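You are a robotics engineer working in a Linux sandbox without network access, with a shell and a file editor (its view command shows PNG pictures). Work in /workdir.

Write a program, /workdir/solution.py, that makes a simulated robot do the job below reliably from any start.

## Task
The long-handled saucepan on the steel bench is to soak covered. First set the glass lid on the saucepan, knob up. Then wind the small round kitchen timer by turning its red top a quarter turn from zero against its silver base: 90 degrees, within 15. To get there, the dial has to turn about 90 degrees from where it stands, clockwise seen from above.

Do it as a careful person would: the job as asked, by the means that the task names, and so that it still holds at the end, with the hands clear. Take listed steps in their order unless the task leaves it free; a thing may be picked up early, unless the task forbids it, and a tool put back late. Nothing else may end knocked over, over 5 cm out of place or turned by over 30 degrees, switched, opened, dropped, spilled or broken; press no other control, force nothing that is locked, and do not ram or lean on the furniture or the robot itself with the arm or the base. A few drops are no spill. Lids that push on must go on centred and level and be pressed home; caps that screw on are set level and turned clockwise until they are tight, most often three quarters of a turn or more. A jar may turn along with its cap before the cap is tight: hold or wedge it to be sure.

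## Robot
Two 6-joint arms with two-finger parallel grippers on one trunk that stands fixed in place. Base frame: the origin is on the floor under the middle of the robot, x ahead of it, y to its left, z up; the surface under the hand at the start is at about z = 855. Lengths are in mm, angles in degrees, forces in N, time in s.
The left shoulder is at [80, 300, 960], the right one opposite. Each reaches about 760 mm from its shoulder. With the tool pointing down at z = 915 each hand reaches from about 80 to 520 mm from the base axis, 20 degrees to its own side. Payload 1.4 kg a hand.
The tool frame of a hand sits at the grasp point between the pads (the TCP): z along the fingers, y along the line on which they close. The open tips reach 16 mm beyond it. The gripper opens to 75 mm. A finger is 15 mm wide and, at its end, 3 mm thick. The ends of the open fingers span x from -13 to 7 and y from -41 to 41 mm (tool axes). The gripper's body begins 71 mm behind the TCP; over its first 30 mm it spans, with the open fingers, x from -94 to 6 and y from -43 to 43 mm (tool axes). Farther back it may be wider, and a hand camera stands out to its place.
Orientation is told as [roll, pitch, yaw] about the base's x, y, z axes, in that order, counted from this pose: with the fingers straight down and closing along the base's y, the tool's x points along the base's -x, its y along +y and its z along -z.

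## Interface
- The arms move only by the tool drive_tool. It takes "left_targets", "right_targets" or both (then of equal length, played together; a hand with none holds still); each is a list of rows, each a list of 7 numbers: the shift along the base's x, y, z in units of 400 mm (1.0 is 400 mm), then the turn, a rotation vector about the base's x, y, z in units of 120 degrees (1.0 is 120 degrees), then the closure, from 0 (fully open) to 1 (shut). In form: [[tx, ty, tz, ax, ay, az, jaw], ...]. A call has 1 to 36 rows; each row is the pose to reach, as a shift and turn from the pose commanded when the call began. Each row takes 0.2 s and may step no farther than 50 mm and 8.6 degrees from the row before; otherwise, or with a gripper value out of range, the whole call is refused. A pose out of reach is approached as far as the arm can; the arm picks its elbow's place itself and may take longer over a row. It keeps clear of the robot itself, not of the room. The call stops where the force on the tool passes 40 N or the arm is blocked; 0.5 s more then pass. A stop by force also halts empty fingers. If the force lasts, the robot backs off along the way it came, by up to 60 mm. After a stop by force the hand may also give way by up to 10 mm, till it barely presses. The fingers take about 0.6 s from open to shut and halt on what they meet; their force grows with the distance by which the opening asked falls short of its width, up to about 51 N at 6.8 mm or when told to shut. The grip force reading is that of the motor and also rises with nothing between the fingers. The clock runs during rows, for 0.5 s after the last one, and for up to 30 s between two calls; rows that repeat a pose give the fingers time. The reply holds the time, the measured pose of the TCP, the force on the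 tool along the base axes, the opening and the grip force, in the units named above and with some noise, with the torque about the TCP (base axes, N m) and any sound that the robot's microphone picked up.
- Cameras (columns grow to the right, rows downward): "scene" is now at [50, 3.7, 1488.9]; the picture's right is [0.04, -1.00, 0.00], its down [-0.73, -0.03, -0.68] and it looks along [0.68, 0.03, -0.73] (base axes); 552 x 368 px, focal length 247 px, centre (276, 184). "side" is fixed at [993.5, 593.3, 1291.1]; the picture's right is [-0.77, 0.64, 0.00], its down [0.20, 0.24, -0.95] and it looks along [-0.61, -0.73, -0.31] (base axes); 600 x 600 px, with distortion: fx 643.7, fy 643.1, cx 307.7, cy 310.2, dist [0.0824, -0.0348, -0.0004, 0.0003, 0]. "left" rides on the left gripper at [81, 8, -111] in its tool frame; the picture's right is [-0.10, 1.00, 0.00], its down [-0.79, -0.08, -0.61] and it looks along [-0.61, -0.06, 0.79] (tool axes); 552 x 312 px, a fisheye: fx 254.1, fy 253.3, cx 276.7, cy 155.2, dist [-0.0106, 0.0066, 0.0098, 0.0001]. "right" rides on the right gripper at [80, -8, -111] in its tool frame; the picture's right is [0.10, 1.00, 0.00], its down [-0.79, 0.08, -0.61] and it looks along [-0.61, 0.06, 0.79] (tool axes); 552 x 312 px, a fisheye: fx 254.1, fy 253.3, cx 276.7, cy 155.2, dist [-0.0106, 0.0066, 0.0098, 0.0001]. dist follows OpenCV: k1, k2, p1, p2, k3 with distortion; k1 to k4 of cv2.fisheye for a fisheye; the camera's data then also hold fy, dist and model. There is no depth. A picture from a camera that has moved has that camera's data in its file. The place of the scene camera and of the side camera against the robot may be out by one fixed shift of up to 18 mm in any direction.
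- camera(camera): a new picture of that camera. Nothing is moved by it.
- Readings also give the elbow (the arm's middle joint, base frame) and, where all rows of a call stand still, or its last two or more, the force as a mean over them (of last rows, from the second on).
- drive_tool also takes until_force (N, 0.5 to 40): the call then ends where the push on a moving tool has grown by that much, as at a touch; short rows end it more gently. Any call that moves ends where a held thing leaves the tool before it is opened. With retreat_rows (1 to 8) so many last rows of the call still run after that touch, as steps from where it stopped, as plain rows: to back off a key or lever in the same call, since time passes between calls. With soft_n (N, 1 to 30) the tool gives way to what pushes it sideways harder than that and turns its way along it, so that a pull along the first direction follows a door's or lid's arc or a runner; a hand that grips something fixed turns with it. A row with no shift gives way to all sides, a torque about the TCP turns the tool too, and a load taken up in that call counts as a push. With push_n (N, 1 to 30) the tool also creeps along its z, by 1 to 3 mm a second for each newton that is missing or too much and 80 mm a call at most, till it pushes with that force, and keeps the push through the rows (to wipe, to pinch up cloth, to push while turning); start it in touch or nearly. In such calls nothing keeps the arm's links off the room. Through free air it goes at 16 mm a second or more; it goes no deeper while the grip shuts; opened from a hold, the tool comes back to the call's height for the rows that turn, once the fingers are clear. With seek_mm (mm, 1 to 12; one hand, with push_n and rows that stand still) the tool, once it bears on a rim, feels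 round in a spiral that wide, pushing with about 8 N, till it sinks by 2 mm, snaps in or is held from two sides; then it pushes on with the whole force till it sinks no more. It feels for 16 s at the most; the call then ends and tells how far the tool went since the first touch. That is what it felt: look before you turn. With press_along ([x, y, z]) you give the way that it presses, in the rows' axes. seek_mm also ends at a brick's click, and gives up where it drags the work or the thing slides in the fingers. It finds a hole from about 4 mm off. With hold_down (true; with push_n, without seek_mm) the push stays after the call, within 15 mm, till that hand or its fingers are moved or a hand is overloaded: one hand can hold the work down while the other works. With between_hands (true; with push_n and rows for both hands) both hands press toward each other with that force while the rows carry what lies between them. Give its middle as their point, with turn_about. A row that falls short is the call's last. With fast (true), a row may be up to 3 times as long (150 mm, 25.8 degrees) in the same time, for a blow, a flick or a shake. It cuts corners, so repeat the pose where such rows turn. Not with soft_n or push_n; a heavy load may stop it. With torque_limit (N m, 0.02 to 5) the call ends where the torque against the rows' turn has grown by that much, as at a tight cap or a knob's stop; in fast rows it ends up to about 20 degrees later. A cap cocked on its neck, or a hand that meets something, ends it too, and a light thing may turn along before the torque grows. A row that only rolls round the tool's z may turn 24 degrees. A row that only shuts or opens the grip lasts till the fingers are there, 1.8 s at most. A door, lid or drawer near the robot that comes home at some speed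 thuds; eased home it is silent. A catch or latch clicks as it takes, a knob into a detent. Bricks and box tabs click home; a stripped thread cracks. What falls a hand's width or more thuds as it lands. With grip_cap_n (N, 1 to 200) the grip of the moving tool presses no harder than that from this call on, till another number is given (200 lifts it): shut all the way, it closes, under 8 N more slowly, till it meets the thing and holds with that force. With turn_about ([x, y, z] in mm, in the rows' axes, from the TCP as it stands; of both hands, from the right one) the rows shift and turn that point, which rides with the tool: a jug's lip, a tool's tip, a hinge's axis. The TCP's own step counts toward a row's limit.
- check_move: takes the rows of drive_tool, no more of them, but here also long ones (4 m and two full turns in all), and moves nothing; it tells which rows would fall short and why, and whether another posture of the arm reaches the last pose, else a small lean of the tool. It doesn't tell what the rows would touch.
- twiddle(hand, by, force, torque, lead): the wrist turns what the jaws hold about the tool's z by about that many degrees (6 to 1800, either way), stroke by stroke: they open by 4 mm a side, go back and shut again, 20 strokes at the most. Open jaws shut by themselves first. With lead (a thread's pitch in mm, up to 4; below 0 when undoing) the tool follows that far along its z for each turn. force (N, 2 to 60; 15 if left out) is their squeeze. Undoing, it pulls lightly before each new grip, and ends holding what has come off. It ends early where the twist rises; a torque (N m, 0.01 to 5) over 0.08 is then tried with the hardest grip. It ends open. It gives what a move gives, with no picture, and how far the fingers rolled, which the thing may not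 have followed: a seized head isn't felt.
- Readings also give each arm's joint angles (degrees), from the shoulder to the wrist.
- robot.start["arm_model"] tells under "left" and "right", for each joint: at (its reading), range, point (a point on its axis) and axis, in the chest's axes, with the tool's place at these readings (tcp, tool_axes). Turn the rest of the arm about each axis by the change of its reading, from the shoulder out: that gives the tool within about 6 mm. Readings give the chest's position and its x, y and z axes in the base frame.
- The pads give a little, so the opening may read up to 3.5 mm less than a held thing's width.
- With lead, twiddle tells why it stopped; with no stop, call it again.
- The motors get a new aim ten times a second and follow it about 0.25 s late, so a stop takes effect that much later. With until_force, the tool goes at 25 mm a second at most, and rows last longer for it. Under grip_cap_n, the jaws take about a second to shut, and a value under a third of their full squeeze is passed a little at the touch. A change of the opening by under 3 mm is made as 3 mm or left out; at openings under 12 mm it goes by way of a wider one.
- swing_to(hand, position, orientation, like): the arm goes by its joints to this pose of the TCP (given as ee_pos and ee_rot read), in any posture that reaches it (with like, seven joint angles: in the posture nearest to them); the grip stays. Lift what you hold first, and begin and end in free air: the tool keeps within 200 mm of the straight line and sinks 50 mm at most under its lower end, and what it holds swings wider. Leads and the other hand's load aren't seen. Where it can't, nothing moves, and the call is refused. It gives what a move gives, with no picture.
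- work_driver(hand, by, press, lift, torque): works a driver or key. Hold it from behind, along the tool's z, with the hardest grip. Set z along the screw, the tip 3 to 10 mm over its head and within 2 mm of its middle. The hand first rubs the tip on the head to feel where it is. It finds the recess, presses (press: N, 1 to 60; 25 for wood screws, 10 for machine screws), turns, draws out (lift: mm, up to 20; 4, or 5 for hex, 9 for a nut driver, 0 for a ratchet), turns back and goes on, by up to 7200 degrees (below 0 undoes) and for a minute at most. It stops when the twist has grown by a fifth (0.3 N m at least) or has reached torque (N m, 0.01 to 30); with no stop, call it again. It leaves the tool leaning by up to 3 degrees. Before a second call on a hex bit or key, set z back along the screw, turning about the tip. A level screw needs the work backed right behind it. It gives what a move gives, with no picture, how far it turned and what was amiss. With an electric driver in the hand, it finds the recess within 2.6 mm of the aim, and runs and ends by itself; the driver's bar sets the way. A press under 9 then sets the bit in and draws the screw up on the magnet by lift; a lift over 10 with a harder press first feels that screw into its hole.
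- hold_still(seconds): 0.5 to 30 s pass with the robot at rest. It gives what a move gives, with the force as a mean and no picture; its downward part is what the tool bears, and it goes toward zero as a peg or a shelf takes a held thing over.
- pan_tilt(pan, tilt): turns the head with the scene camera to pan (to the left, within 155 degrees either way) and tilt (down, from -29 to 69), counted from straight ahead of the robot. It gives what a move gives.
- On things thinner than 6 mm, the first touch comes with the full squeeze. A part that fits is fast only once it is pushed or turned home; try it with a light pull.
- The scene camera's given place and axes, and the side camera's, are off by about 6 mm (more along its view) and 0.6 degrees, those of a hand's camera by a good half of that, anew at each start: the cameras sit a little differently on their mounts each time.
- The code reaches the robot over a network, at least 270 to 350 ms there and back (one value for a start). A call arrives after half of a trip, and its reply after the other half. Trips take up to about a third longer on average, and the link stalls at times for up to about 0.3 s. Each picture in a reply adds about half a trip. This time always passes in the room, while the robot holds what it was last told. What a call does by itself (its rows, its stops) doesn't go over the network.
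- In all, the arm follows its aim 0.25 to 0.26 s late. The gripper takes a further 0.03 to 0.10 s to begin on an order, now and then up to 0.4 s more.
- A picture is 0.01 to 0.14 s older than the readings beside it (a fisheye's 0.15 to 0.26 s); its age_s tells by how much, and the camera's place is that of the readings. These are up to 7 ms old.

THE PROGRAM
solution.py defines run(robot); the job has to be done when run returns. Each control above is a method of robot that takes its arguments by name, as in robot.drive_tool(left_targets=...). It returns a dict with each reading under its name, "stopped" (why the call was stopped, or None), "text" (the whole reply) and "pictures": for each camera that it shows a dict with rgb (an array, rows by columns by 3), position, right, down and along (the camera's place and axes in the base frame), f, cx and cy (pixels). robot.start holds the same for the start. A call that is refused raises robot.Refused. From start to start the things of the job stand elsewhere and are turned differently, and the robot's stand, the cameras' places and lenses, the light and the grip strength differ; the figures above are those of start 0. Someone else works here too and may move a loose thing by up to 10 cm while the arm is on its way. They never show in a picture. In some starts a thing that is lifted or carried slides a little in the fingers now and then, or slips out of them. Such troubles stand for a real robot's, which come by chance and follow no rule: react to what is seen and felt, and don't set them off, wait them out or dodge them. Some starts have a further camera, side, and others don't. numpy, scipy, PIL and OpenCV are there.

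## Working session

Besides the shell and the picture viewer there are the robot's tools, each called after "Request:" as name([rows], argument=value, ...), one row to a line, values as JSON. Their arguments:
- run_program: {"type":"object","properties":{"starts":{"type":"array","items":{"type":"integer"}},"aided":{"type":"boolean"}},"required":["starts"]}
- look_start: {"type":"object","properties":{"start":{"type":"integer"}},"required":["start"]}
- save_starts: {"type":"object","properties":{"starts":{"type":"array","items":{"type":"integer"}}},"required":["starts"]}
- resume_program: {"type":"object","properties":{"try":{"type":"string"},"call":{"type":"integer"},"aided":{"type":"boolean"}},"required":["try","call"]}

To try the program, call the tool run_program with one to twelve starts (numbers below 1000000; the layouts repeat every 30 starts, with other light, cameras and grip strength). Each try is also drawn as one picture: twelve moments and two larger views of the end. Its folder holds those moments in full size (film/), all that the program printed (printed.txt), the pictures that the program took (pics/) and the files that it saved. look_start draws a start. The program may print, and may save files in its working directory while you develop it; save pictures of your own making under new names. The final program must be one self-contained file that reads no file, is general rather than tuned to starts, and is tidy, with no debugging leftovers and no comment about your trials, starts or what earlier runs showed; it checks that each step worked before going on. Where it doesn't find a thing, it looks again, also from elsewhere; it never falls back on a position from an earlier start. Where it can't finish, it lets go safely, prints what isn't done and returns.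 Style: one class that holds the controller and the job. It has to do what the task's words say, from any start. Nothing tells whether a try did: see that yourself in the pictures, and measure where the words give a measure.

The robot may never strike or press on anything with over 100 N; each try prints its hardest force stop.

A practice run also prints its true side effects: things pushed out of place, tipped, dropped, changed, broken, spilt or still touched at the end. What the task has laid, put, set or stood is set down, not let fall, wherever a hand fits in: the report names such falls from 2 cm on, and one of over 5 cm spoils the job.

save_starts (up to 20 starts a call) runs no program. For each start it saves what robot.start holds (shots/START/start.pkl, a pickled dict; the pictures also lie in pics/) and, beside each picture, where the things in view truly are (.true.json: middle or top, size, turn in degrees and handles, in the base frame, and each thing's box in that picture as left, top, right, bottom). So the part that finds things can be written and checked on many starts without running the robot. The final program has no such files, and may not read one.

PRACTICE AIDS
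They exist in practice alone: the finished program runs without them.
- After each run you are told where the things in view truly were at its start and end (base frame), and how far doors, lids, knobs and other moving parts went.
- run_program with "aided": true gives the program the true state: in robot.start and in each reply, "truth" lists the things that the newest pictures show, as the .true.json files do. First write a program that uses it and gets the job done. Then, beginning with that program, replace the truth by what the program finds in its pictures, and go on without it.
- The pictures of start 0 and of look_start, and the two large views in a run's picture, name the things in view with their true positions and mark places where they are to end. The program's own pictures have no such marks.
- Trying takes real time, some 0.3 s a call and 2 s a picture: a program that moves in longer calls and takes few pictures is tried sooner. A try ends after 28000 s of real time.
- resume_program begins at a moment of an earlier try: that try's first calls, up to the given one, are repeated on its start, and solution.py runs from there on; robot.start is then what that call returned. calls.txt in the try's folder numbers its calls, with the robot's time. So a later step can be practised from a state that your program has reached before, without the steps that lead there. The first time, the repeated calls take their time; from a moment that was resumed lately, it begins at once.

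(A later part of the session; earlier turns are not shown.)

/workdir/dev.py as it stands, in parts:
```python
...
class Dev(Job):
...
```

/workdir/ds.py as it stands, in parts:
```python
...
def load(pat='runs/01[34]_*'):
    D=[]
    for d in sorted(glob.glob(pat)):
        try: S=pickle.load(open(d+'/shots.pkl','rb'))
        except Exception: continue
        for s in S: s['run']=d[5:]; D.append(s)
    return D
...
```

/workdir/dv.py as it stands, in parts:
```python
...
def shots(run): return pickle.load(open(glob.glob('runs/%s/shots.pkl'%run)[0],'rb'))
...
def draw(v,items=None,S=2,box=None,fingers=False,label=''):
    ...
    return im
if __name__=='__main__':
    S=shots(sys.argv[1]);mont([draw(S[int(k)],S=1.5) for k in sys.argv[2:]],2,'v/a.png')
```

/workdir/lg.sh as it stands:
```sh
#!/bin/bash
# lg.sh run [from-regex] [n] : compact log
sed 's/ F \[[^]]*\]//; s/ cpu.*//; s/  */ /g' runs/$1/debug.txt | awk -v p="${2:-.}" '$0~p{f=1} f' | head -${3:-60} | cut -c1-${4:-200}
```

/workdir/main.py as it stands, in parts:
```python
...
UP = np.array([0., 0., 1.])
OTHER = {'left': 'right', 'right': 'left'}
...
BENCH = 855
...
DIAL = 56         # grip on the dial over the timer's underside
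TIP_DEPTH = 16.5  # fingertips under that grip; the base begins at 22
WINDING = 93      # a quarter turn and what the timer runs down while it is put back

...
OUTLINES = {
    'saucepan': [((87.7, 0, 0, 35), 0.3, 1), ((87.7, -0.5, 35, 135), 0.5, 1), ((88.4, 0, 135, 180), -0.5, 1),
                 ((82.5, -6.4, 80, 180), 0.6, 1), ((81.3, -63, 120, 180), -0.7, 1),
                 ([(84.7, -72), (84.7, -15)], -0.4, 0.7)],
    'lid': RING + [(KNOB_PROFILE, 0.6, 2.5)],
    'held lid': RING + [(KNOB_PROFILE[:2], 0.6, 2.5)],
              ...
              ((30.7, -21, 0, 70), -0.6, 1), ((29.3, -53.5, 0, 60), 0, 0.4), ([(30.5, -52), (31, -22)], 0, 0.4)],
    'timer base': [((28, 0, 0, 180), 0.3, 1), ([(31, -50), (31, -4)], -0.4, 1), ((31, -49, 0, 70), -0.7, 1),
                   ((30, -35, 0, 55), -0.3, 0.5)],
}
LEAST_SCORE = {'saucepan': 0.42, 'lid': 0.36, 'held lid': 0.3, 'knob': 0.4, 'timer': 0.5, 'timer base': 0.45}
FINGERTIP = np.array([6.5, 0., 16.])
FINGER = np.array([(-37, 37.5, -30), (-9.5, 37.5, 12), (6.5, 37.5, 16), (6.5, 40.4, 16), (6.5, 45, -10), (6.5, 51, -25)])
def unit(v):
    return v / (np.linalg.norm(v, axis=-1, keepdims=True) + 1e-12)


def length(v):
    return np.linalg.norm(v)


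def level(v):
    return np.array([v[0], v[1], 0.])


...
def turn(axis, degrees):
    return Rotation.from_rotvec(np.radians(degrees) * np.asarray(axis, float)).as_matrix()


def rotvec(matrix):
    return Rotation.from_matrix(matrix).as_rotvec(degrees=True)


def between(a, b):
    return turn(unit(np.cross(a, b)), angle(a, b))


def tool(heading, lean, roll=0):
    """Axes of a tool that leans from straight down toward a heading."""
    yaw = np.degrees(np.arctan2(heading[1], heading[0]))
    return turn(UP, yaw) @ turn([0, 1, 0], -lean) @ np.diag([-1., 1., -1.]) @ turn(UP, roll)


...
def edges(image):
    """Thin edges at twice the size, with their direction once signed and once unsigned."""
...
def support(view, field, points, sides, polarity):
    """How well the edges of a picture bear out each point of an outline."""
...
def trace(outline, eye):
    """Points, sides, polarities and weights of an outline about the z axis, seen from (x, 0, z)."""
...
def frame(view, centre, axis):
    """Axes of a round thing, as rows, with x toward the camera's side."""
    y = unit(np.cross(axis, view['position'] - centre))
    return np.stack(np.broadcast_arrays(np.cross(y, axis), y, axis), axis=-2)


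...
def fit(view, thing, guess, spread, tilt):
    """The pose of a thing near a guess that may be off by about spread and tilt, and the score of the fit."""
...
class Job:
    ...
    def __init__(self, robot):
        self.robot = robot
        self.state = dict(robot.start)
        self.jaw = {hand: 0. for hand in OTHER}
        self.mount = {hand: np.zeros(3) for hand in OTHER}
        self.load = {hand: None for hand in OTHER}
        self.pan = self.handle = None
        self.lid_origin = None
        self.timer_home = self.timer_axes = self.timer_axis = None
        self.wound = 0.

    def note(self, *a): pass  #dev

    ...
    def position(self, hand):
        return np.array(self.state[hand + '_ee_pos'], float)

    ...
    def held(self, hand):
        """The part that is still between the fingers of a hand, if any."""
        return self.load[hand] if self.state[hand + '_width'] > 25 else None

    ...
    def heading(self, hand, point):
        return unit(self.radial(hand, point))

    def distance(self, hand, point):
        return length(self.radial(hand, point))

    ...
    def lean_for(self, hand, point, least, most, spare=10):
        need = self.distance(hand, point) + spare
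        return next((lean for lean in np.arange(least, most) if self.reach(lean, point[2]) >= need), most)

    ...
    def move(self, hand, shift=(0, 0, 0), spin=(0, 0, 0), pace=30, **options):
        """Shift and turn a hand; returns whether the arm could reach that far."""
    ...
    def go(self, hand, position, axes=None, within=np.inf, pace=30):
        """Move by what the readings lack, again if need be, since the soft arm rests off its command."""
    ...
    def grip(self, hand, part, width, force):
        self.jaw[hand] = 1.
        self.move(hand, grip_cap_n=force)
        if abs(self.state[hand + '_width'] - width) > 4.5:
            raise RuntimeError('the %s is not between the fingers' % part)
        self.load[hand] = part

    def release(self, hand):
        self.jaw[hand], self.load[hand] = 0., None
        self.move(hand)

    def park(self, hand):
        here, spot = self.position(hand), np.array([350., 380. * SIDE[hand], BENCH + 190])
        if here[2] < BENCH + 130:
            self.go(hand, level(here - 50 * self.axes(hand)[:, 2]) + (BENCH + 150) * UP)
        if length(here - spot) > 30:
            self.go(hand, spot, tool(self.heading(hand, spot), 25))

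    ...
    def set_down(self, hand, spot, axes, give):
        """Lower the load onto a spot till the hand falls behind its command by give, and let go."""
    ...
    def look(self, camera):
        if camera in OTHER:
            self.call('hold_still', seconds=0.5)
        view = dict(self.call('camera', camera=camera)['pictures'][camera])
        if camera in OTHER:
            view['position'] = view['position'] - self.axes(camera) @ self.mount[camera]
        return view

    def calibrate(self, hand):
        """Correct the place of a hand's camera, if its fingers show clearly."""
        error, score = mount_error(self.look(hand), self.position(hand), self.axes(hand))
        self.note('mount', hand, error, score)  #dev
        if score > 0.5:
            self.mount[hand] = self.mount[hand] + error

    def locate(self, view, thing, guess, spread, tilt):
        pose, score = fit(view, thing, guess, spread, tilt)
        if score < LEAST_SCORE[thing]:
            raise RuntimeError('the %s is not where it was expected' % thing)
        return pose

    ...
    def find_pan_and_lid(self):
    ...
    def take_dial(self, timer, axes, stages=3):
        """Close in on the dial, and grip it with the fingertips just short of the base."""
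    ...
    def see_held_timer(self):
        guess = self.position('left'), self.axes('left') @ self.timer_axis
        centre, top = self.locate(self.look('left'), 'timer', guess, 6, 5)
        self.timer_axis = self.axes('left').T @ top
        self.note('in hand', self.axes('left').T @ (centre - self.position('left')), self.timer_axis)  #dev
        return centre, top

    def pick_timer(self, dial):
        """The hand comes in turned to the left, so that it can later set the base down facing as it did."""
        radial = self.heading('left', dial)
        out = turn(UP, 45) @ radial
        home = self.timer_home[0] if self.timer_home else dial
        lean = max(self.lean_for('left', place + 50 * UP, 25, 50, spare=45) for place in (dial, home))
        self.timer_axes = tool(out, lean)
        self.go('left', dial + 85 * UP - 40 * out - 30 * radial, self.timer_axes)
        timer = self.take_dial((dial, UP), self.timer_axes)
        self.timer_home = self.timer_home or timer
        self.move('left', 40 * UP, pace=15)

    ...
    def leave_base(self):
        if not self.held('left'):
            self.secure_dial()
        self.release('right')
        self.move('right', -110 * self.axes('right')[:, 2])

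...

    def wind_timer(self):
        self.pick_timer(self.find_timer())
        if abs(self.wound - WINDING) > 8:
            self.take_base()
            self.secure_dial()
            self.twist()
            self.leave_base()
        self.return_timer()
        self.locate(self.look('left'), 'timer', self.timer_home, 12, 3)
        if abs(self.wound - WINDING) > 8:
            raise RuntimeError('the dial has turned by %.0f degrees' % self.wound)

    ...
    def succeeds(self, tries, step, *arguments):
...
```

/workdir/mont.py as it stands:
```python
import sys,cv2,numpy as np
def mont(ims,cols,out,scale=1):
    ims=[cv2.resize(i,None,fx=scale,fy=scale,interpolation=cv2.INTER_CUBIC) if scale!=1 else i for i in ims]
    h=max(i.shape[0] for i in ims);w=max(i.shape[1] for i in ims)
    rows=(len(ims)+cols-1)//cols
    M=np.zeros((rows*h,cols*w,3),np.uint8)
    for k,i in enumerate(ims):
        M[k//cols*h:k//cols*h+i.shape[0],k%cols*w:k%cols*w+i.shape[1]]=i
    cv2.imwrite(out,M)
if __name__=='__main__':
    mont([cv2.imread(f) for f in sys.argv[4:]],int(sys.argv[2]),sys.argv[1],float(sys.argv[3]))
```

```bash
cd /workdir; python - <<'E'
import pickle,numpy as np,cv2,glob
st=pickle.load(open('shots/0/start.pkl','rb'))
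print(st['arm_model']['right']['range'])
print(sorted(glob.glob('runs/018_start12/film/*')))
E
python - <<'E'
import cv2,glob,numpy as np
a=cv2.imread('/workdir/start0/pics/000_side.png');f=sorted(glob.glob('/workdir/runs/018_start12/film/*'))
print([cv2.imread(x).shape for x in f[:3]])
from mont import mont
mont([cv2.resize(a[60:560,0:600],None,fx=1.1,fy=1.1)]+[cv2.resize(cv2.imread(x),(660,440)) for x in f[7:10]],2,'v/a.png')
E
```

```text
[[-148.0, 173.0], [-88.0, 118.0], [0.0, 0.0], [2.0, 175.0], [-88.0, 88.0], [2.0, 178.0], [-118.0, 118.0]]
['runs/018_start12/film/00_0s.png', 'runs/018_start12/film/01_14s.png', 'runs/018_start12/film/02_27s.png', 'runs/018_start12/film/03_43s.png', 'runs/018_start12/film/04_61s.png', 'runs/018_start12/film/05_72s.png', 'runs/018_start12/film/06_90s.png', 'runs/018_start12/film/07_102s.png', 'runs/018_start12/film/08_125s.png', 'runs/018_start12/film/09_150s.png', 'runs/018_start12/film/10_167s.png', 'runs/018_start12/film/11_180s.png']
[(400, 640, 3), (400, 640, 3), (400, 640, 3)]
```

View /workdir/v/a.png

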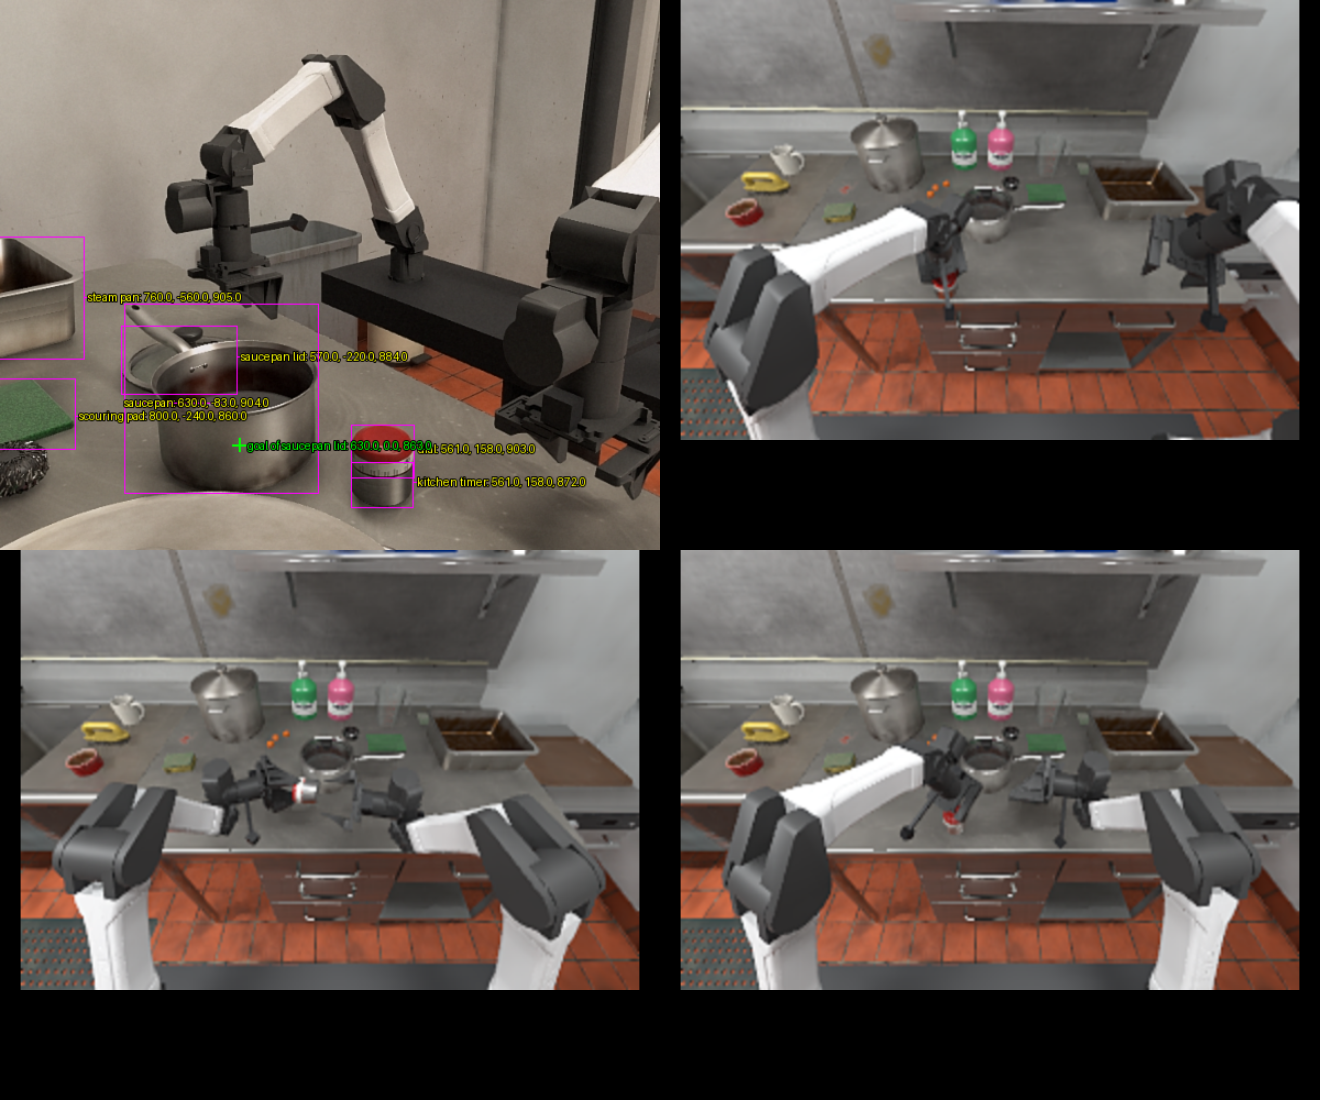

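```bash
cd /workdir; cp main.py main_v18.py; python - <<'E'
s=open('main.py').read()
a=s.index("    def pick_timer(self, dial):"); b=s.index("    def wind_timer(self):")
new='''    def dial_axes(self, place):
        """The left hand's heading swings evenly about its arm's line, so the base ends facing as it did."""
        return tool(turn(UP, 45 - self.wound) @ self.heading('left', place), self.timer_lean)

    def pick_timer(self, dial):
        home = self.timer_home[0] if self.timer_home else dial
        self.timer_lean = max(self.lean_for('left', place + 50 * UP, 25, 50, spare=45) for place in (dial, home))
        axes = self.dial_axes(dial)
        self.go('left', dial + 85 * UP - 40 * unit(level(axes[:, 2])) - 30 * self.heading('left', dial), axes)
        timer = self.take_dial((dial, UP), axes)
        self.timer_home = self.timer_home or timer
        self.move('left', 40 * UP, pace=15)

    def carry_timer(self, goal):
        """Take the timer round the pan, upright and low over the bench."""
        a, b = level(self.position('left') - self.pan), level(goal - self.pan)
        middle = self.pan + unit(unit(a) + unit(b)) * (length(a) + length(b)) / 2
        for place in (middle, goal):
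            self.go('left', level(place) + (BENCH + DIAL + 40) * UP, self.dial_axes(place), pace=20)

    def take_base(self):
        """Raise the timer in front of the pan till the right hand fits in, and grip its base from the side."""
        back = max(230, self.distance('left', self.pan) - 425)
        spot = level(self.pan) - back * self.heading('left', self.pan) + (BENCH + DIAL + 95) * UP
        self.carry_timer(spot)
        self.go('left', spot, self.dial_axes(spot), within=8, pace=15)
        centre, top = self.see_held_timer()
        base, out = (centre - DIAL * top, -top), turn(UP, 108) @ self.heading('left', spot)
        self.go('right', base[0] - 120 * out + 25 * UP, tool(out, 80))
        for spread, tilt, gap, within in ((15, 5, 65, 4), (6, 3, 35, 2.5), (4, 2, 6, 2.5)):
            base = self.locate(self.look('right'), 'timer base', base, spread, tilt)
            tipped = between(UP, -base[1])
            self.go('right', base[0] + tipped @ (6 * UP - gap * out), tipped @ tool(out, 80), within, pace=15)
        self.note('in', self.axes('right').T @ (fit(self.look('right'), 'timer base', base, 4, 2)[0][0] - self.position('right')))  #dev
        self.grip('right', 'base', 61, 40)

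    def secure_dial(self):
        """While the right hand has the base, grip the dial anew unless the left hand has it, and it alone."""
        for _ in range(3):
            centre, top = self.see_held_timer()
            depth = (centre - self.position('left') - self.axes('left') @ FINGERTIP) @ top
            self.note('depth', depth)  #dev
            if self.held('left') and abs(depth - TIP_DEPTH) < 4:
                return centre, top
            self.release('left')
            self.take_dial((centre, top), self.axes('left'), stages=1)
        raise RuntimeError('the left hand gets no clean grip on the dial')

    def twist(self):
        """Turn the dial clockwise, counting the turn of the left hand against the right one."""
        centre, top = self.secure_dial()
        axis, first = self.axes('right').T @ top, self.axes('right').T @ self.axes('left')
        hub, already = self.axes('left').T @ (centre - self.position('left')), self.wound
        for _ in range(4):
            spin = (self.wound - WINDING) * self.axes('right') @ axis
            self.move('left', spin=spin, turn_about=list(self.axes('left') @ hub))
            if not self.held('right'):
                raise RuntimeError('the base slipped out of the right hand')
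            self.wound = already - rotvec(self.axes('right').T @ self.axes('left') @ first.T) @ axis
            self.note('wound', self.wound)  #dev
            if abs(self.wound - WINDING) < 2.5:
                break
        self.secure_dial()  #dev

    def leave_base(self):
        if not self.held('left'):
            self.secure_dial()
        self.release('right')
        self.move('right', -90 * self.axes('right')[:, 2])
        self.park('right')

    def return_timer(self):
        """Stand the timer where it was first taken from, however it now sits in the fingers."""
        home, upright = self.timer_home
        self.carry_timer(home)
        centre, top = self.see_held_timer()
        spot = home + self.position('left') - centre
        self.set_down('left', spot, between(top, upright) @ self.axes('left'), give=3.5)

'''
s=s[:a]+new+s[b:]
s=s.replace("""            self.secure_dial()
            self.twist()""","""            self.twist()""")
s=s.replace("self.timer_home = self.timer_axes = self.timer_axis = None","self.timer_home = self.timer_lean = self.timer_axis = None")
s=s.replace("WINDING = 93 ","WINDING = 95 ")
open('main.py','w').write(s)
E
cat > x3.py <<'E'

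def run(robot):
    j = Dev(robot)
    try:
        for h in OTHER: j.calibrate(h)
        for h in OTHER: j.park(h)
        j.find_pan_and_lid()
        print(j.succeeds(4, j.wind_timer))
    except Exception: print(traceback.format_exc()[-900:])
    finally: pickle.dump(j.shots, open('shots.pkl', 'wb'))
E
cat main.py dev.py x3.py > solution.py; python -c "import solution"
```

```text
(no output)
```

Request:
run_program(starts=[8,12], aided=true)

```text
start 8: the program ran to its end; ended at 292 s after 177 calls; force stops 0; side effects: none; picture: runs/020_start8/film.png
truly, at the start (base frame, mm): saucepan lid middle [520.0, -170.0, 884.0], turned -90.0 degrees; saucepan middle [580.0, -33.0, 904.0], turned -90.0 degrees; dial middle [381.0, 37.0, 903.0], turned to 0.0 degrees (shut 0.0, open 355.0); kitchen timer middle [381.0, 37.0, 872.0], turned -171.0 degrees; cutlery drawer middle [514.0, -425.0, 680.0], slid to 0.0 (shut 0.0, open 400.0); utensil drawer middle [519.0, 45.0, 704.0], slid to 0.0 (shut 0.0, open 400.0); carrot end middle [735.0, 275.0, 863.0], turned -10.0 degrees; sponge middle [620.0, 580.0, 871.0]; scouring pad middle [750.0, -190.0, 860.0], turned -90.0 degrees; steam pan middle [710.0, -510.0, 905.0], turned -90.0 degrees; carrot end middle [775.0, 260.0, 863.0], turned -90.0 degrees; carrot end middle [800.0, 220.0, 863.0], turned -50.0 degrees
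truly, at the end (base frame, mm): saucepan lid middle [520.0, -170.0, 884.0], turned -90.0 degrees; saucepan middle [580.0, -33.0, 904.0], turned -90.0 degrees; dial middle [381.0, 37.0, 903.0], turned to 0.4 degrees (shut 0.0, open 355.0); kitchen timer middle [381.0, 37.0, 872.0], turned 178.0 degrees; sponge middle [620.0, 580.0, 871.0]; cutlery drawer middle [514.0, -425.0, 680.0], slid to 0.0 (shut 0.0, open 400.0); steam pan middle [710.0, -510.0, 905.0], turned -90.0 degrees; carrot end middle [735.0, 275.0, 863.0], turned -10.0 degrees
truly, parts that move: dial turns from 0 (shut) to 355 (open) degrees: 0 at the start, 0 to 0.4 on the way, 0.4 at the end; cutlery drawer slides from 0 (shut) to 400 (open) mm: 0 at the start, 0 to 0 on the way, 0 at the end; utensil drawer slides from 0 (shut) to 400 (open) mm: 0 at the start, 0 to 0 on the way, 0 at the end; towel drawer slides from 0 (shut) to 400 (open) mm: 0 at the start, 0 to 0 on the way, 0 at the end
Setback: the timer base is not where it was expected
Setback: the timer base is not where it was expected
Setback: the timer base is not where it was expected
Setback: the timer base is not where it was expected
False

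start 12: the program ran to its end; ended at 265 s after 173 calls; force stops 0; side effects: none; picture: runs/020_start12/film.png
truly, at the start (base frame, mm): saucepan lid middle [620.0, -220.0, 884.0], turned -90.0 degrees; saucepan middle [680.0, -83.0, 904.0], turned -90.0 degrees; dial middle [431.0, 105.0, 903.0], turned to 0.0 degrees (shut 0.0, open 355.0); kitchen timer middle [431.0, 105.0, 872.0], turned 174.0 degrees; cutlery drawer middle [614.0, -475.0, 680.0], slid to 0.0 (shut 0.0, open 400.0); sponge middle [720.0, 530.0, 871.0]; utensil drawer middle [619.0, -5.0, 704.0], slid to 0.0 (shut 0.0, open 400.0); carrot end middle [835.0, 225.0, 863.0], turned -10.0 degrees
truly, at the end (base frame, mm): saucepan lid middle [620.0, -220.0, 884.0], turned -90.0 degrees; saucepan middle [680.0, -83.0, 904.0], turned -90.0 degrees; dial middle [433.0, 105.0, 903.0], turned to 0.1 degrees (shut 0.0, open 355.0); kitchen timer middle [433.0, 105.0, 872.0], turned 173.0 degrees; sponge middle [720.0, 530.0, 871.0]
truly, parts that move: dial turns from 0 (shut) to 355 (open) degrees: 0 at the start, 0 to 0.1 on the way, 0.1 at the end; cutlery drawer slides from 0 (shut) to 400 (open) mm: 0 at the start, 0 to 0 on the way, 0 at the end; utensil drawer slides from 0 (shut) to 400 (open) mm: 0 at the start, 0 to 0 on the way, 0 at the end
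Setback: the timer base is not where it was expected
Setback: the timer base is not where it was expected
Setback: the timer base is not where it was expected
Setback: the timer base is not where it was expected
False
```

```bash
cd /workdir; grep -h "timer base" runs/020_*/debug.txt | sed 's/ cpu.*//; s/  */ /g' | head -14; ./lg.sh 020_start12 "in hand" 12 190 | sed 's/| lid.*tim/| tim/'; python - <<'E'
from dv import *
L=[]
for r in ('020_start8','020_start12'):
    V=[v for v in shots(r) if v['fits'] and v['fits'][0]['thing']=='timer base'][:2]
    L+=[draw(v,S=2,box=(330,260)) for v in V]
mont(L,2,'v/a.png')
E
```

```text
 # fit right 8 timer base score 0.35 [444.7 128.2 971.7] off [-1.6 7.7 18.4] tip 12.8
 # SETBACK the timer base is not where it was expected
 # fit right 15 timer base score 0.34 [439.8 130.1 968.1] off [-2.2 8.7 19.1] tip 12.3
 # SETBACK the timer base is not where it was expected
 # fit right 22 timer base score 0.33 [440.8 130.8 974.2] off [-2.6 8.4 19.9] tip 12.3
 # SETBACK the timer base is not where it was expected
 # fit right 29 timer base score 0.35 [444.7 128.8 973.5] off [-1.8 8.7 19. ] tip 12.7
 # SETBACK the timer base is not where it was expected
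 # fit right 8 timer base score 0.37 [370.4 164.1 944.6] off [-3.5 6.4 -1. ] tip 2.8
 # SETBACK the timer base is not where it was expected
 # fit right 15 timer base score 0.36 [368. 165.3 945.3] off [-4.1 8.2 -0.7] tip 1.9
 # SETBACK the timer base is not where it was expected
 # fit right 22 timer base score 0.40 [367.3 166.6 948.5] off [-4.2 8.3 2.4] tip 2.4
 # SETBACK the timer base is not where it was expected
 # in hand [-5.7 0.2 2.8] [-0.5 -0. -0.9]
32 48.3 right [ 81. 382.2 -66.7] [ 35. -52. 89.9] 0.0 -> [433. -0.9 979.4] [5.4, -80.3, 77.1] 75.0 | tim [449.0, 115.0, 976.0] 0 0.0 
 # fit right 8 timer base score 0.35 [444.7 128.2 971.7] off [-1.6 7.7 18.4] tip 12.8
 # SETBACK the timer base is not where it was expected
35 52.0 right [ -7.5 -58.7 10.1] [0. 0. 0.] 0.0 -> [427.6 -54.4 989.6] [0.8, -80.5, 82.3] 75.0 | tim [448.0, 115.0, 976.0] 0 0.0 
36 56.3 right [ -77.6 -325.6 55.4] [-34.9 51.8 -89.8] 0.0 -> [ 346.8 -379.6 1045. ] [0.1, -25.3, -14.9] 75.0 | tim [448.0, 115.0, 975.0] 0 0.0 
37 57.9 left [ -6.3 -3.7 -57.2] [ 0.1 0.2 -0.7] 1.0 -> [440.1 117.2 944.5] [1.2, -23.9, 19.1] 60.9 | tim [442.0, 115.0, 911.0] 2 0.0 
38 59.1 left [-6.2 -6. 6.5] [-0.7 -1.4 -1.4] 1.0 -> [433.2 111.7 950.9] [0.0, -25.2, 18.3] 60.9 | tim [436.0, 109.0, 918.0] 0 0.0 
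 # fit left 9 timer score 0.83 [438.6 113.8 950.9] off [5.4 2.1 0. ] tip 0.2
 # in hand [-5.3 0.3 2.4] [-0.5 -0. -0.9]
41 62.5 left [ -4.7 -2.6 -27.6] [-0.4 0.4 0. ] 1.0 -> [428.6 111.4 923.6] [-0.2, -25.1, 18.2] 60.9 | tim [431.0, 109.0, 891.0] 0 0.0 
42 63.9 left [-0.1 -1.1 -5. ] [0. 0. 0.] 1.0 -> [429.4 110.8 921.3] [-0.6, -25.3, 18.3] 60.9 | tim [432.0, 108.0, 889.0] 1 0.0 
```

View /workdir/v/a.png

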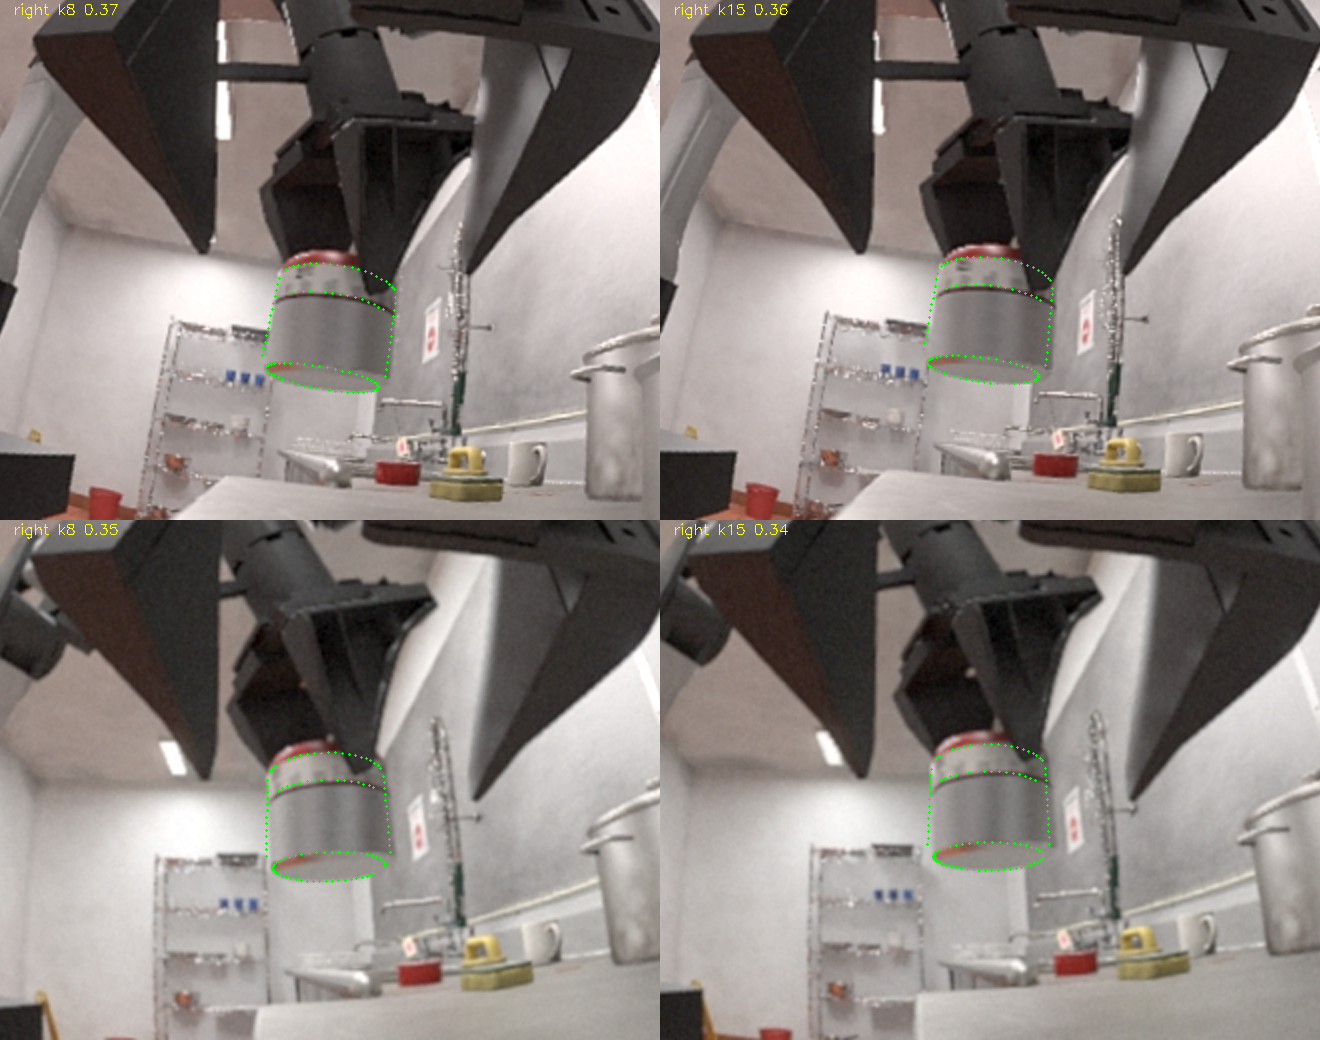

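```bash
cd /workdir; cat > t6.py <<'E'
from dv import *
import sys
def parts(v,pose,P,img=brightness):
    c,a=pose;ax=frame(v,c,a);F=cv2.GaussianBlur(edges(img(v)),(0,0),1.2)*3;out=[]
    for part in P:
        p,s,_,w=trace([(part,0,1)],ax@(v['position']-c))
        out.append(support(v,F,(p@ax+c)[None],(s@ax)[None],1.)[0]@w)
    return np.array(out)
if __name__=='__main__':
  np.set_printoptions(precision=2)
  M.OUTLINES['t']=[((28, 0, 0, 180), 0, 1), ([(31, -34), (31, -4)], 0, 1.5), ((31, -49, 0, 70), -0.7, 1),((31, -35, 0, 55), 0, 0.5)]
  for r in ('020_start8','020_start12'):
    v=[v for v in shots(r) if v['fits'] and v['fits'][0]['thing']=='timer base'][0];f=v['fits'][0]
    p,s=fit(v,'t',f['guess'],15,5);print(r,s,p[0]-f['guess'][0],p[1],f['guess'][1],v['truth']['kitchen timer']['centre'])
    Z=np.arange(0,-62,-1.5)
    print('near',*['%g:%.1f'%x for x in zip(Z,parts(v,p,[(31,z,0,50) for z in Z]))])
    R=np.arange(24,36,1.)
    for nm,fn in (('under near',lambda r:(r,0,0,70)),('under far',lambda r:(r,0,110,180)),('side',lambda r:[(r,-32),(r,-4)]),('side dial',lambda r:[(r,-48),(r,-36)])):
        print(nm,*['%g:%.1f'%x for x in zip(R,parts(v,p,[fn(r) for r in R]))])
E
python t6.py
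```

```text
020_start8 0.516391958145599 [-2.19  1.05 -2.86] [-0.04  0.   -1.  ] [-0.03 -0.05 -1.  ] [376.0, 164.0, 960.0]
near 0:-0.2 -1.5:0.0 -3:-0.2 -4.5:0.0 -6:-0.0 -7.5:-0.0 -9:0.0 -10.5:-0.0 -12:0.0 -13.5:0.0 -15:-0.0 -16.5:-0.0 -18:0.0 -19.5:0.0 -21:0.0 -22.5:0.0 -24:0.0 -25.5:0.0 -27:0.0 -28.5:0.0 -30:0.1 -31.5:-0.1 -33:-0.8 -34.5:0.3 -36:0.5 -37.5:-0.0 -39:-0.1 -40.5:0.1 -42:0.0 -43.5:-0.1 -45:-0.0 -46.5:-0.0 -48:-0.0 -49.5:-0.5 -51:0.1 -52.5:0.3 -54:0.1 -55.5:-0.3 -57:-0.2 -58.5:0.1 -60:0.0 -61.5:-0.1
under near 24:-0.4 25:-0.5 26:-0.6 27:-0.5 28:-0.4 29:-0.3 30:-0.3 31:-0.2 32:-0.1 33:-0.0 34:0.0 35:0.0
under far 24:0.4 25:0.5 26:0.6 27:0.7 28:0.8 29:0.8 30:0.7 31:0.7 32:0.6 33:0.5 34:0.4 35:0.3
side 24:0.2 25:0.2 26:0.1 27:0.1 28:0.1 29:0.0 30:0.3 31:0.4 32:0.1 33:0.0 34:0.0 35:0.0
side dial 24:-0.0 25:0.2 26:0.2 27:0.1 28:0.1 29:0.4 30:0.7 31:0.4 32:0.0 33:-0.0 34:0.0 35:0.1
020_start12 0.47520131274982047 [ 0.44  5.34 18.22] [ 0.13 -0.07 -0.99] [-0.11 -0.01 -0.99] [448.0, 115.0, 976.0]
near 0:-0.0 -1.5:0.0 -3:0.0 -4.5:-0.0 -6:-0.0 -7.5:0.0 -9:0.0 -10.5:0.0 -12:0.0 -13.5:0.0 -15:0.0 -16.5:0.0 -18:0.0 -19.5:0.0 -21:0.0 -22.5:0.0 -24:0.0 -25.5:0.0 -27:0.0 -28.5:0.0 -30:-0.3 -31.5:-0.7 -33:0.4 -34.5:0.6 -36:0.0 -37.5:-0.1 -39:0.1 -40.5:0.1 -42:-0.0 -43.5:-0.0 -45:-0.0 -46.5:-0.0 -48:-0.3 -49.5:-0.4 -51:0.2 -52.5:0.4 -54:0.0 -55.5:-0.3 -57:-0.3 -58.5:-0.1 -60:0.1 -61.5:0.1
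under near 24:-0.1 25:-0.1 26:-0.1 27:-0.1 28:-0.0 29:0.0 30:0.0 31:0.0 32:0.1 33:0.0 34:-0.0 35:0.0
under far 24:0.3 25:0.4 26:0.5 27:0.6 28:0.6 29:0.6 30:0.5 31:0.4 32:0.2 33:0.1 34:0.0 35:0.0
side 24:0.2 25:0.1 26:0.1 27:0.1 28:0.0 29:-0.0 30:0.2 31:0.7 32:0.3 33:-0.0 34:-0.0 35:0.0
side dial 24:0.0 25:-0.0 26:-0.0 27:0.0 28:0.1 29:0.2 30:0.3 31:0.5 32:-0.1 33:-0.2 34:-0.0 35:-0.0
```

```bash
cd /workdir; python - <<'E'
s=open('main.py').read()
a=s.index("    'timer base': [(("); b=s.index("}\nLEAST_SCORE")
s=s[:a]+"""    'timer base': [((28, 0, 100, 180), 0.7, 1), ((27.5, 0, 0, 70), -0.3, 0.4), ([(31, -48), (31, -4)], 0.4, 1.2),
                   ((31, -33, 0, 55), -1, 1), ((31, -35.3, 0, 55), 1, 0.6), ((30.7, -49.3, 0, 55), -0.8, 0.7)],
"""+s[b:]
s=s.replace("'timer base': 0.45}","'timer base': 0.35}").replace("((15, 5, 65, 4), (6, 3, 35, 2.5), (4, 2, 6, 2.5))","((18, 7, 65, 4), (6, 3, 35, 2.5), (4, 2, 6, 2.5))")
open('main.py','w').write(s)
E
python - <<'E'
from dv import *
for r in ('020_start8','020_start12'):
    for v in [v for v in shots(r) if v['fits'] and v['fits'][0]['thing']=='timer base']:
        f=v['fits'][0];p,s=fit(v,'timer base',f['guess'],18,7);print(r,'%.2f'%s,p[0]-f['guess'][0],100*p[1])
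E
sed -i 's/succeeds(4,/succeeds(3,/' x3.py; cat main.py dev.py x3.py > solution.py
```

```text
020_start8 0.69 [-1.3  4.3 -2.1] [ -2.6  -2.1 -99.9]
020_start8 0.70 [-1.4  4.1 -2.4] [  -2.4   -1.7 -100. ]
020_start8 0.69 [-1.8  3.8  0.5] [  -2.4   -1.7 -100. ]
020_start8 0.67 [-1.8  4.  -2.5] [ -3.9  -2.2 -99.9]
020_start12 0.65 [ 0.5  3.  16.5] [ 14.7  -0.7 -98.9]
020_start12 0.61 [ 0.7  2.6 17.1] [ 13.   -0.1 -99.2]
020_start12 0.63 [-0.4  1.8 17.5] [ 15.6  -1.4 -98.8]
020_start12 0.65 [ 0.6  3.5 17.1] [ 15.7  -2.4 -98.7]
```

Request:
run_program(starts=[8,12,6,29], aided=true)

```text
start 8: the program ran to its end; ended at 184 s after 115 calls; force stops 0; side effects: none; picture: runs/021_start8/film.png
truly, at the start (base frame, mm): saucepan lid middle [520.0, -170.0, 884.0], turned -90.0 degrees; saucepan middle [580.0, -33.0, 904.0], turned -90.0 degrees; dial middle [381.0, 37.0, 903.0], turned to 0.0 degrees (shut 0.0, open 355.0); kitchen timer middle [381.0, 37.0, 872.0], turned -171.0 degrees; cutlery drawer middle [514.0, -425.0, 680.0], slid to 0.0 (shut 0.0, open 400.0); utensil drawer middle [519.0, 45.0, 704.0], slid to 0.0 (shut 0.0, open 400.0); carrot end middle [735.0, 275.0, 863.0], turned -10.0 degrees; sponge middle [620.0, 580.0, 871.0]; scouring pad middle [750.0, -190.0, 860.0], turned -90.0 degrees; steam pan middle [710.0, -510.0, 905.0], turned -90.0 degrees; carrot end middle [775.0, 260.0, 863.0], turned -90.0 degrees; carrot end middle [800.0, 220.0, 863.0], turned -50.0 degrees
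truly, at the end (base frame, mm): saucepan lid middle [520.0, -170.0, 884.0], turned -90.0 degrees; saucepan middle [580.0, -33.0, 904.0], turned -90.0 degrees; dial middle [378.0, 42.0, 903.0], turned to 149.5 degrees (shut 0.0, open 355.0); kitchen timer middle [378.0, 42.0, 872.0], turned 126.0 degrees; sponge middle [620.0, 580.0, 871.0]; cutlery drawer middle [514.0, -425.0, 680.0], slid to 0.0 (shut 0.0, open 400.0); steam pan middle [710.0, -510.0, 905.0], turned -90.0 degrees; carrot end middle [735.0, 275.0, 863.0], turned -10.0 degrees
truly, parts that move: dial turns from 0 (shut) to 355 (open) degrees: 0 at the start, 0 to 152.1 on the way, 149.5 at the end; cutlery drawer slides from 0 (shut) to 400 (open) mm: 0 at the start, 0 to 0 on the way, 0 at the end; utensil drawer slides from 0 (shut) to 400 (open) mm: 0 at the start, 0 to 0 on the way, 0 at the end; towel drawer slides from 0 (shut) to 400 (open) mm: 0 at the start, 0 to 0 on the way, 0 at the end
Setback: the dial slipped out of the left hand
True

start 12: the program ran to its end; ended at 194 s after 130 calls; force stops 0; side effects: none; picture: runs/021_start12/film.png
truly, at the start (base frame, mm): saucepan lid middle [620.0, -220.0, 884.0], turned -90.0 degrees; saucepan middle [680.0, -83.0, 904.0], turned -90.0 degrees; dial middle [431.0, 105.0, 903.0], turned to 0.0 degrees (shut 0.0, open 355.0); kitchen timer middle [431.0, 105.0, 872.0], turned 174.0 degrees; cutlery drawer middle [614.0, -475.0, 680.0], slid to 0.0 (shut 0.0, open 400.0); sponge middle [720.0, 530.0, 871.0]; utensil drawer middle [619.0, -5.0, 704.0], slid to 0.0 (shut 0.0, open 400.0); carrot end middle [835.0, 225.0, 863.0], turned -10.0 degrees
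truly, at the end (base frame, mm): saucepan lid middle [620.0, -220.0, 884.0], turned -90.0 degrees; saucepan middle [680.0, -83.0, 904.0], turned -90.0 degrees; dial middle [432.0, 109.0, 903.0], turned to 92.0 degrees (shut 0.0, open 355.0); kitchen timer middle [432.0, 109.0, 872.0], turned 172.0 degrees; sponge middle [720.0, 530.0, 871.0]
truly, parts that move: dial turns from 0 (shut) to 355 (open) degrees: 0 at the start, 0 to 93.5 on the way, 92 at the end; cutlery drawer slides from 0 (shut) to 400 (open) mm: 0 at the start, 0 to 0 on the way, 0 at the end; utensil drawer slides from 0 (shut) to 400 (open) mm: 0 at the start, 0 to 0 on the way, 0 at the end
Setback: stopped in row 2 (right hand): the held thing left the tool; the commanded pose is now the measured one
True

start 6: the program ran to its end; ended at 175 s after 110 calls; force stops 0; side effects: kitchen timer was pushed out of place; picture: runs/021_start6/film.png
truly, at the start (base frame, mm): saucepan lid middle [570.0, -220.0, 884.0], turned -90.0 degrees; saucepan middle [630.0, -83.0, 904.0], turned -90.0 degrees; dial middle [576.0, 145.0, 903.0], turned to 0.0 degrees (shut 0.0, open 355.0); kitchen timer middle [576.0, 145.0, 872.0], turned 59.0 degrees; cutlery drawer middle [564.0, -475.0, 680.0], slid to 0.0 (shut 0.0, open 400.0); sponge middle [670.0, 530.0, 871.0]; utensil drawer middle [569.0, -5.0, 704.0], slid to 0.0 (shut 0.0, open 400.0); carrot end middle [785.0, 225.0, 863.0], turned -10.0 degrees; scouring pad middle [800.0, -240.0, 860.0], turned -90.0 degrees; carrot end middle [825.0, 210.0, 863.0], turned -90.0 degrees; steam pan middle [760.0, -560.0, 905.0], turned -90.0 degrees
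truly, at the end (base frame, mm): saucepan lid middle [570.0, -220.0, 884.0], turned -90.0 degrees; saucepan middle [630.0, -83.0, 904.0], turned -90.0 degrees; dial middle [445.0, 121.0, 903.0], turned to 3.7 degrees (shut 0.0, open 355.0); kitchen timer middle [445.0, 121.0, 872.0], turned 38.0 degrees; sponge middle [670.0, 530.0, 871.0]; cutlery drawer middle [564.0, -475.0, 680.0], slid to 0.0 (shut 0.0, open 400.0)
truly, parts that move: dial turns from 0 (shut) to 355 (open) degrees: 0 at the start, 0 to 7.6 on the way, 3.7 at the end; cutlery drawer slides from 0 (shut) to 400 (open) mm: 0 at the start, 0 to 0 on the way, 0 at the end; utensil drawer slides from 0 (shut) to 400 (open) mm: 0 at the start, 0 to 0 on the way, 0 at the end; dish soap pump slides from 0 (shut) to 20 (open) mm: -0 at the start, -0 to -0 on the way, -0 at the end; towel drawer slides from 0 (shut) to 400 (open) mm: 0 at the start, 0 to 0 on the way, 0 at the end
Setback: the dial slipped out of the left hand
Setback: the base is not between the fingers
Setback: the dial slipped out of the left hand
False

start 29: the program ran to its end; ended at 142 s after 92 calls; force stops 0; side effects: none; picture: runs/021_start29/film.png
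truly, at the start (base frame, mm): saucepan lid middle [520.0, -170.0, 884.0], turned -90.0 degrees; saucepan middle [580.0, -33.0, 904.0], turned -90.0 degrees; dial middle [350.0, 195.0, 903.0], turned to 0.0 degrees (shut 0.0, open 355.0); kitchen timer middle [350.0, 195.0, 872.0], turned 79.0 degrees; cutlery drawer middle [514.0, -425.0, 680.0], slid to 0.0 (shut 0.0, open 400.0); utensil drawer middle [519.0, 45.0, 704.0], slid to 0.0 (shut 0.0, open 400.0); carrot end middle [735.0, 275.0, 863.0], turned -10.0 degrees; sponge middle [620.0, 580.0, 871.0]; scouring pad middle [750.0, -190.0, 860.0], turned -90.0 degrees; steam pan middle [710.0, -510.0, 905.0], turned -90.0 degrees; carrot end middle [775.0, 260.0, 863.0], turned -90.0 degrees; carrot end middle [800.0, 220.0, 863.0], turned -50.0 degrees
truly, at the end (base frame, mm): saucepan lid middle [520.0, -170.0, 884.0], turned -90.0 degrees; saucepan middle [580.0, -33.0, 904.0], turned -90.0 degrees; dial middle [377.0, 203.0, 903.0], turned to 16.6 degrees (shut 0.0, open 355.0); kitchen timer middle [377.0, 203.0, 872.0], turned 43.0 degrees; sponge middle [620.0, 580.0, 871.0]; cutlery drawer middle [514.0, -425.0, 680.0], slid to 0.0 (shut 0.0, open 400.0); steam pan middle [710.0, -510.0, 905.0], turned -90.0 degrees; carrot end middle [735.0, 275.0, 863.0], turned -10.0 degrees
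truly, parts that move: dial turns from 0 (shut) to 355 (open) degrees: 0 at the start, 0 to 23.7 on the way, 16.6 at the end; cutlery drawer slides from 0 (shut) to 400 (open) mm: 0 at the start, 0 to 0 on the way, 0 at the end; utensil drawer slides from 0 (shut) to 400 (open) mm: 0 at the start, 0 to 0 on the way, 0 at the end; towel drawer slides from 0 (shut) to 400 (open) mm: 0 at the start, 0 to 0 on the way, 0 at the end
Setback: the dial slipped out of the left hand
Setback: the dial slipped out of the left hand
Setback: the dial slipped out of the left hand
False
```

```bash
cd /workdir; cat > tw.sh <<'E'
#!/bin/bash
# tw.sh run n : lines from the last base fit to the setback
sed 's/ cpu.*//; s/  */ /g; s/| lid.*tim/| tim/' runs/$1/debug.txt | awk '/# in \[/{f=1} f{print} /SETBACK|scene/{f=0}' | head -${2:-14} | cut -c1-${3:-215}
E
chmod +x tw.sh; for s in 8 12 6 29; do echo == $s; ./tw.sh 021_start$s 12; done
```

```text
== 8
 # in [ 3.4 -1. 13.2]
47 70.3 right [0. 0. 0.] [0. 0. 0.] 1.0 -> [378. 156.3 953.7] [-8.6, -79.5, 92.0] 61.6 F [-2.9, -4.7, 0.0] | tim [379.0, 173.0, 965.0] 1 -0.0 
 # fit left 12 timer score 0.56 [ 377.7 166.7 1007.2] off [3.6 2.1 0.8] tip 1.9
 # in hand [-4. 0.5 1.1] [-0.5 0. -0.9]
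 # depth 18.2
50 77.4 left [0. 0. 0.] [ -4.7 -3.9 -94.8] 1.0 -> [ 380.8 180.7 1008.4] [-1.0, -27.2, -71.8] 60.8 F [1.4, 0.2, 0.0] | tim [373.0, 192.0, 968.0] 17 67.7 stopped in row 15 (right hand): the held thing left the tool; t
 # SETBACK the dial slipped out of the left hand
 # in [ 3.6 0.2 13.7]
93 144.9 right [0. 0. 0.] [0. 0. 0.] 1.0 -> [376.3 155.2 953.7] [-0.6, -79.4, 83.9] 61.6 F [-3.3, -2.8, 1.2] | tim [377.0, 171.0, 965.0] 2 63.3 
 # fit left 22 timer score 0.50 [ 375.3 162.8 1007.6] off [ 0.2 -0.1 2.4] tip 4.5
 # in hand [-1.2 -0.2 -2. ] [-0.5 0. -0.8]
 # depth 19.4
== 12
 # in [-6.5 -3.8 17.7]
50 71.4 right [0. 0. 0.] [0. 0. 0.] 1.0 -> [445.1 113.4 958. ] [-22.5, -77.5, 103.4] 9.5 F [-2.3, -2.7, -0.5] | tim [453.0, 138.0, 978.0] 3 0.6 stopped in row 2 (right hand): the held thing left the tool; the comman
 # SETBACK stopped in row 2 (right hand): the held thing left the tool; the commanded pose is now the measured one
 # in [ 0.1 1.4 22.1]
105 153.0 right [0. 0. 0.] [0. 0. 0.] 1.0 -> [440.4 117.3 974.5] [-41.4, -78.5, 123.6] 59.2 F [-3.0, -5.5, 0.3] | tim [447.0, 129.0, 974.0] 2 0.3 
 # fit left 22 timer score 0.80 [ 449.7 132.2 1007.1] off [ 3.1 1.4 -0.3] tip 0.5
 # in hand [-2.8 0.3 1.8] [-0.5 -0. -0.9]
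 # depth 17.0
108 159.0 left [0. 0. 0.] [ -9.4 1.1 -94.5] 1.0 -> [ 449.9 133.9 1005.6] [-8.8, -25.6, -70.3] 60.9 F [0.5, -0.3, -2.4] | tim [447.0, 131.0, 969.0] 4 93.5 
 # wound 94.5
 # fit left 23 timer score 0.78 [ 450.6 130.3 1004.8] off [ 0.7 -3.6 -0.8] tip 0.6
 # in hand [-3.1 -0.5 2.4] [-0.5 -0. -0.8]
== 6
 # in [-2.2 4.8 30. ]
72 110.3 right [0. 0. 0.] [0. 0. 0.] 1.0 -> [417.2 99.9 952.1] [20.9, -79.6, 59.6] 0.0 F [-2.5, -5.0, -0.2] | tim [447.0, 131.0, 968.0] 5 0.0 
 # SETBACK the base is not between the fingers
== 29
 # in [-1.9 0.8 25.9]
46 67.5 right [0. 0. 0.] [0. 0. 0.] 1.0 -> [383.6 133.6 976.5] [0.5, -83.6, 81.7] 57.2 F [-3.4, -6.3, 0.9] | tim [401.0, 159.0, 970.0] 4 -0.0 
 # fit left 12 timer score 0.78 [ 399. 154.9 1004.4] off [4.3 0.8 0.5] tip 0.5
 # in hand [-4. -0.8 1.4] [-0.5 0. -0.9]
 # depth 17.9
49 72.7 left [0. 0. 0.] [ -8.1 1.1 -94.6] 1.0 -> [400.2 175.6 999.8] [3.2, -21.7, -28.3] 60.7 F [0.3, 0.9, -0.9] | tim [401.0, 179.0, 965.0] 7 23.5 stopped in row 8 (right hand): the held thing left the tool; the co
 # SETBACK the dial slipped out of the left hand
```

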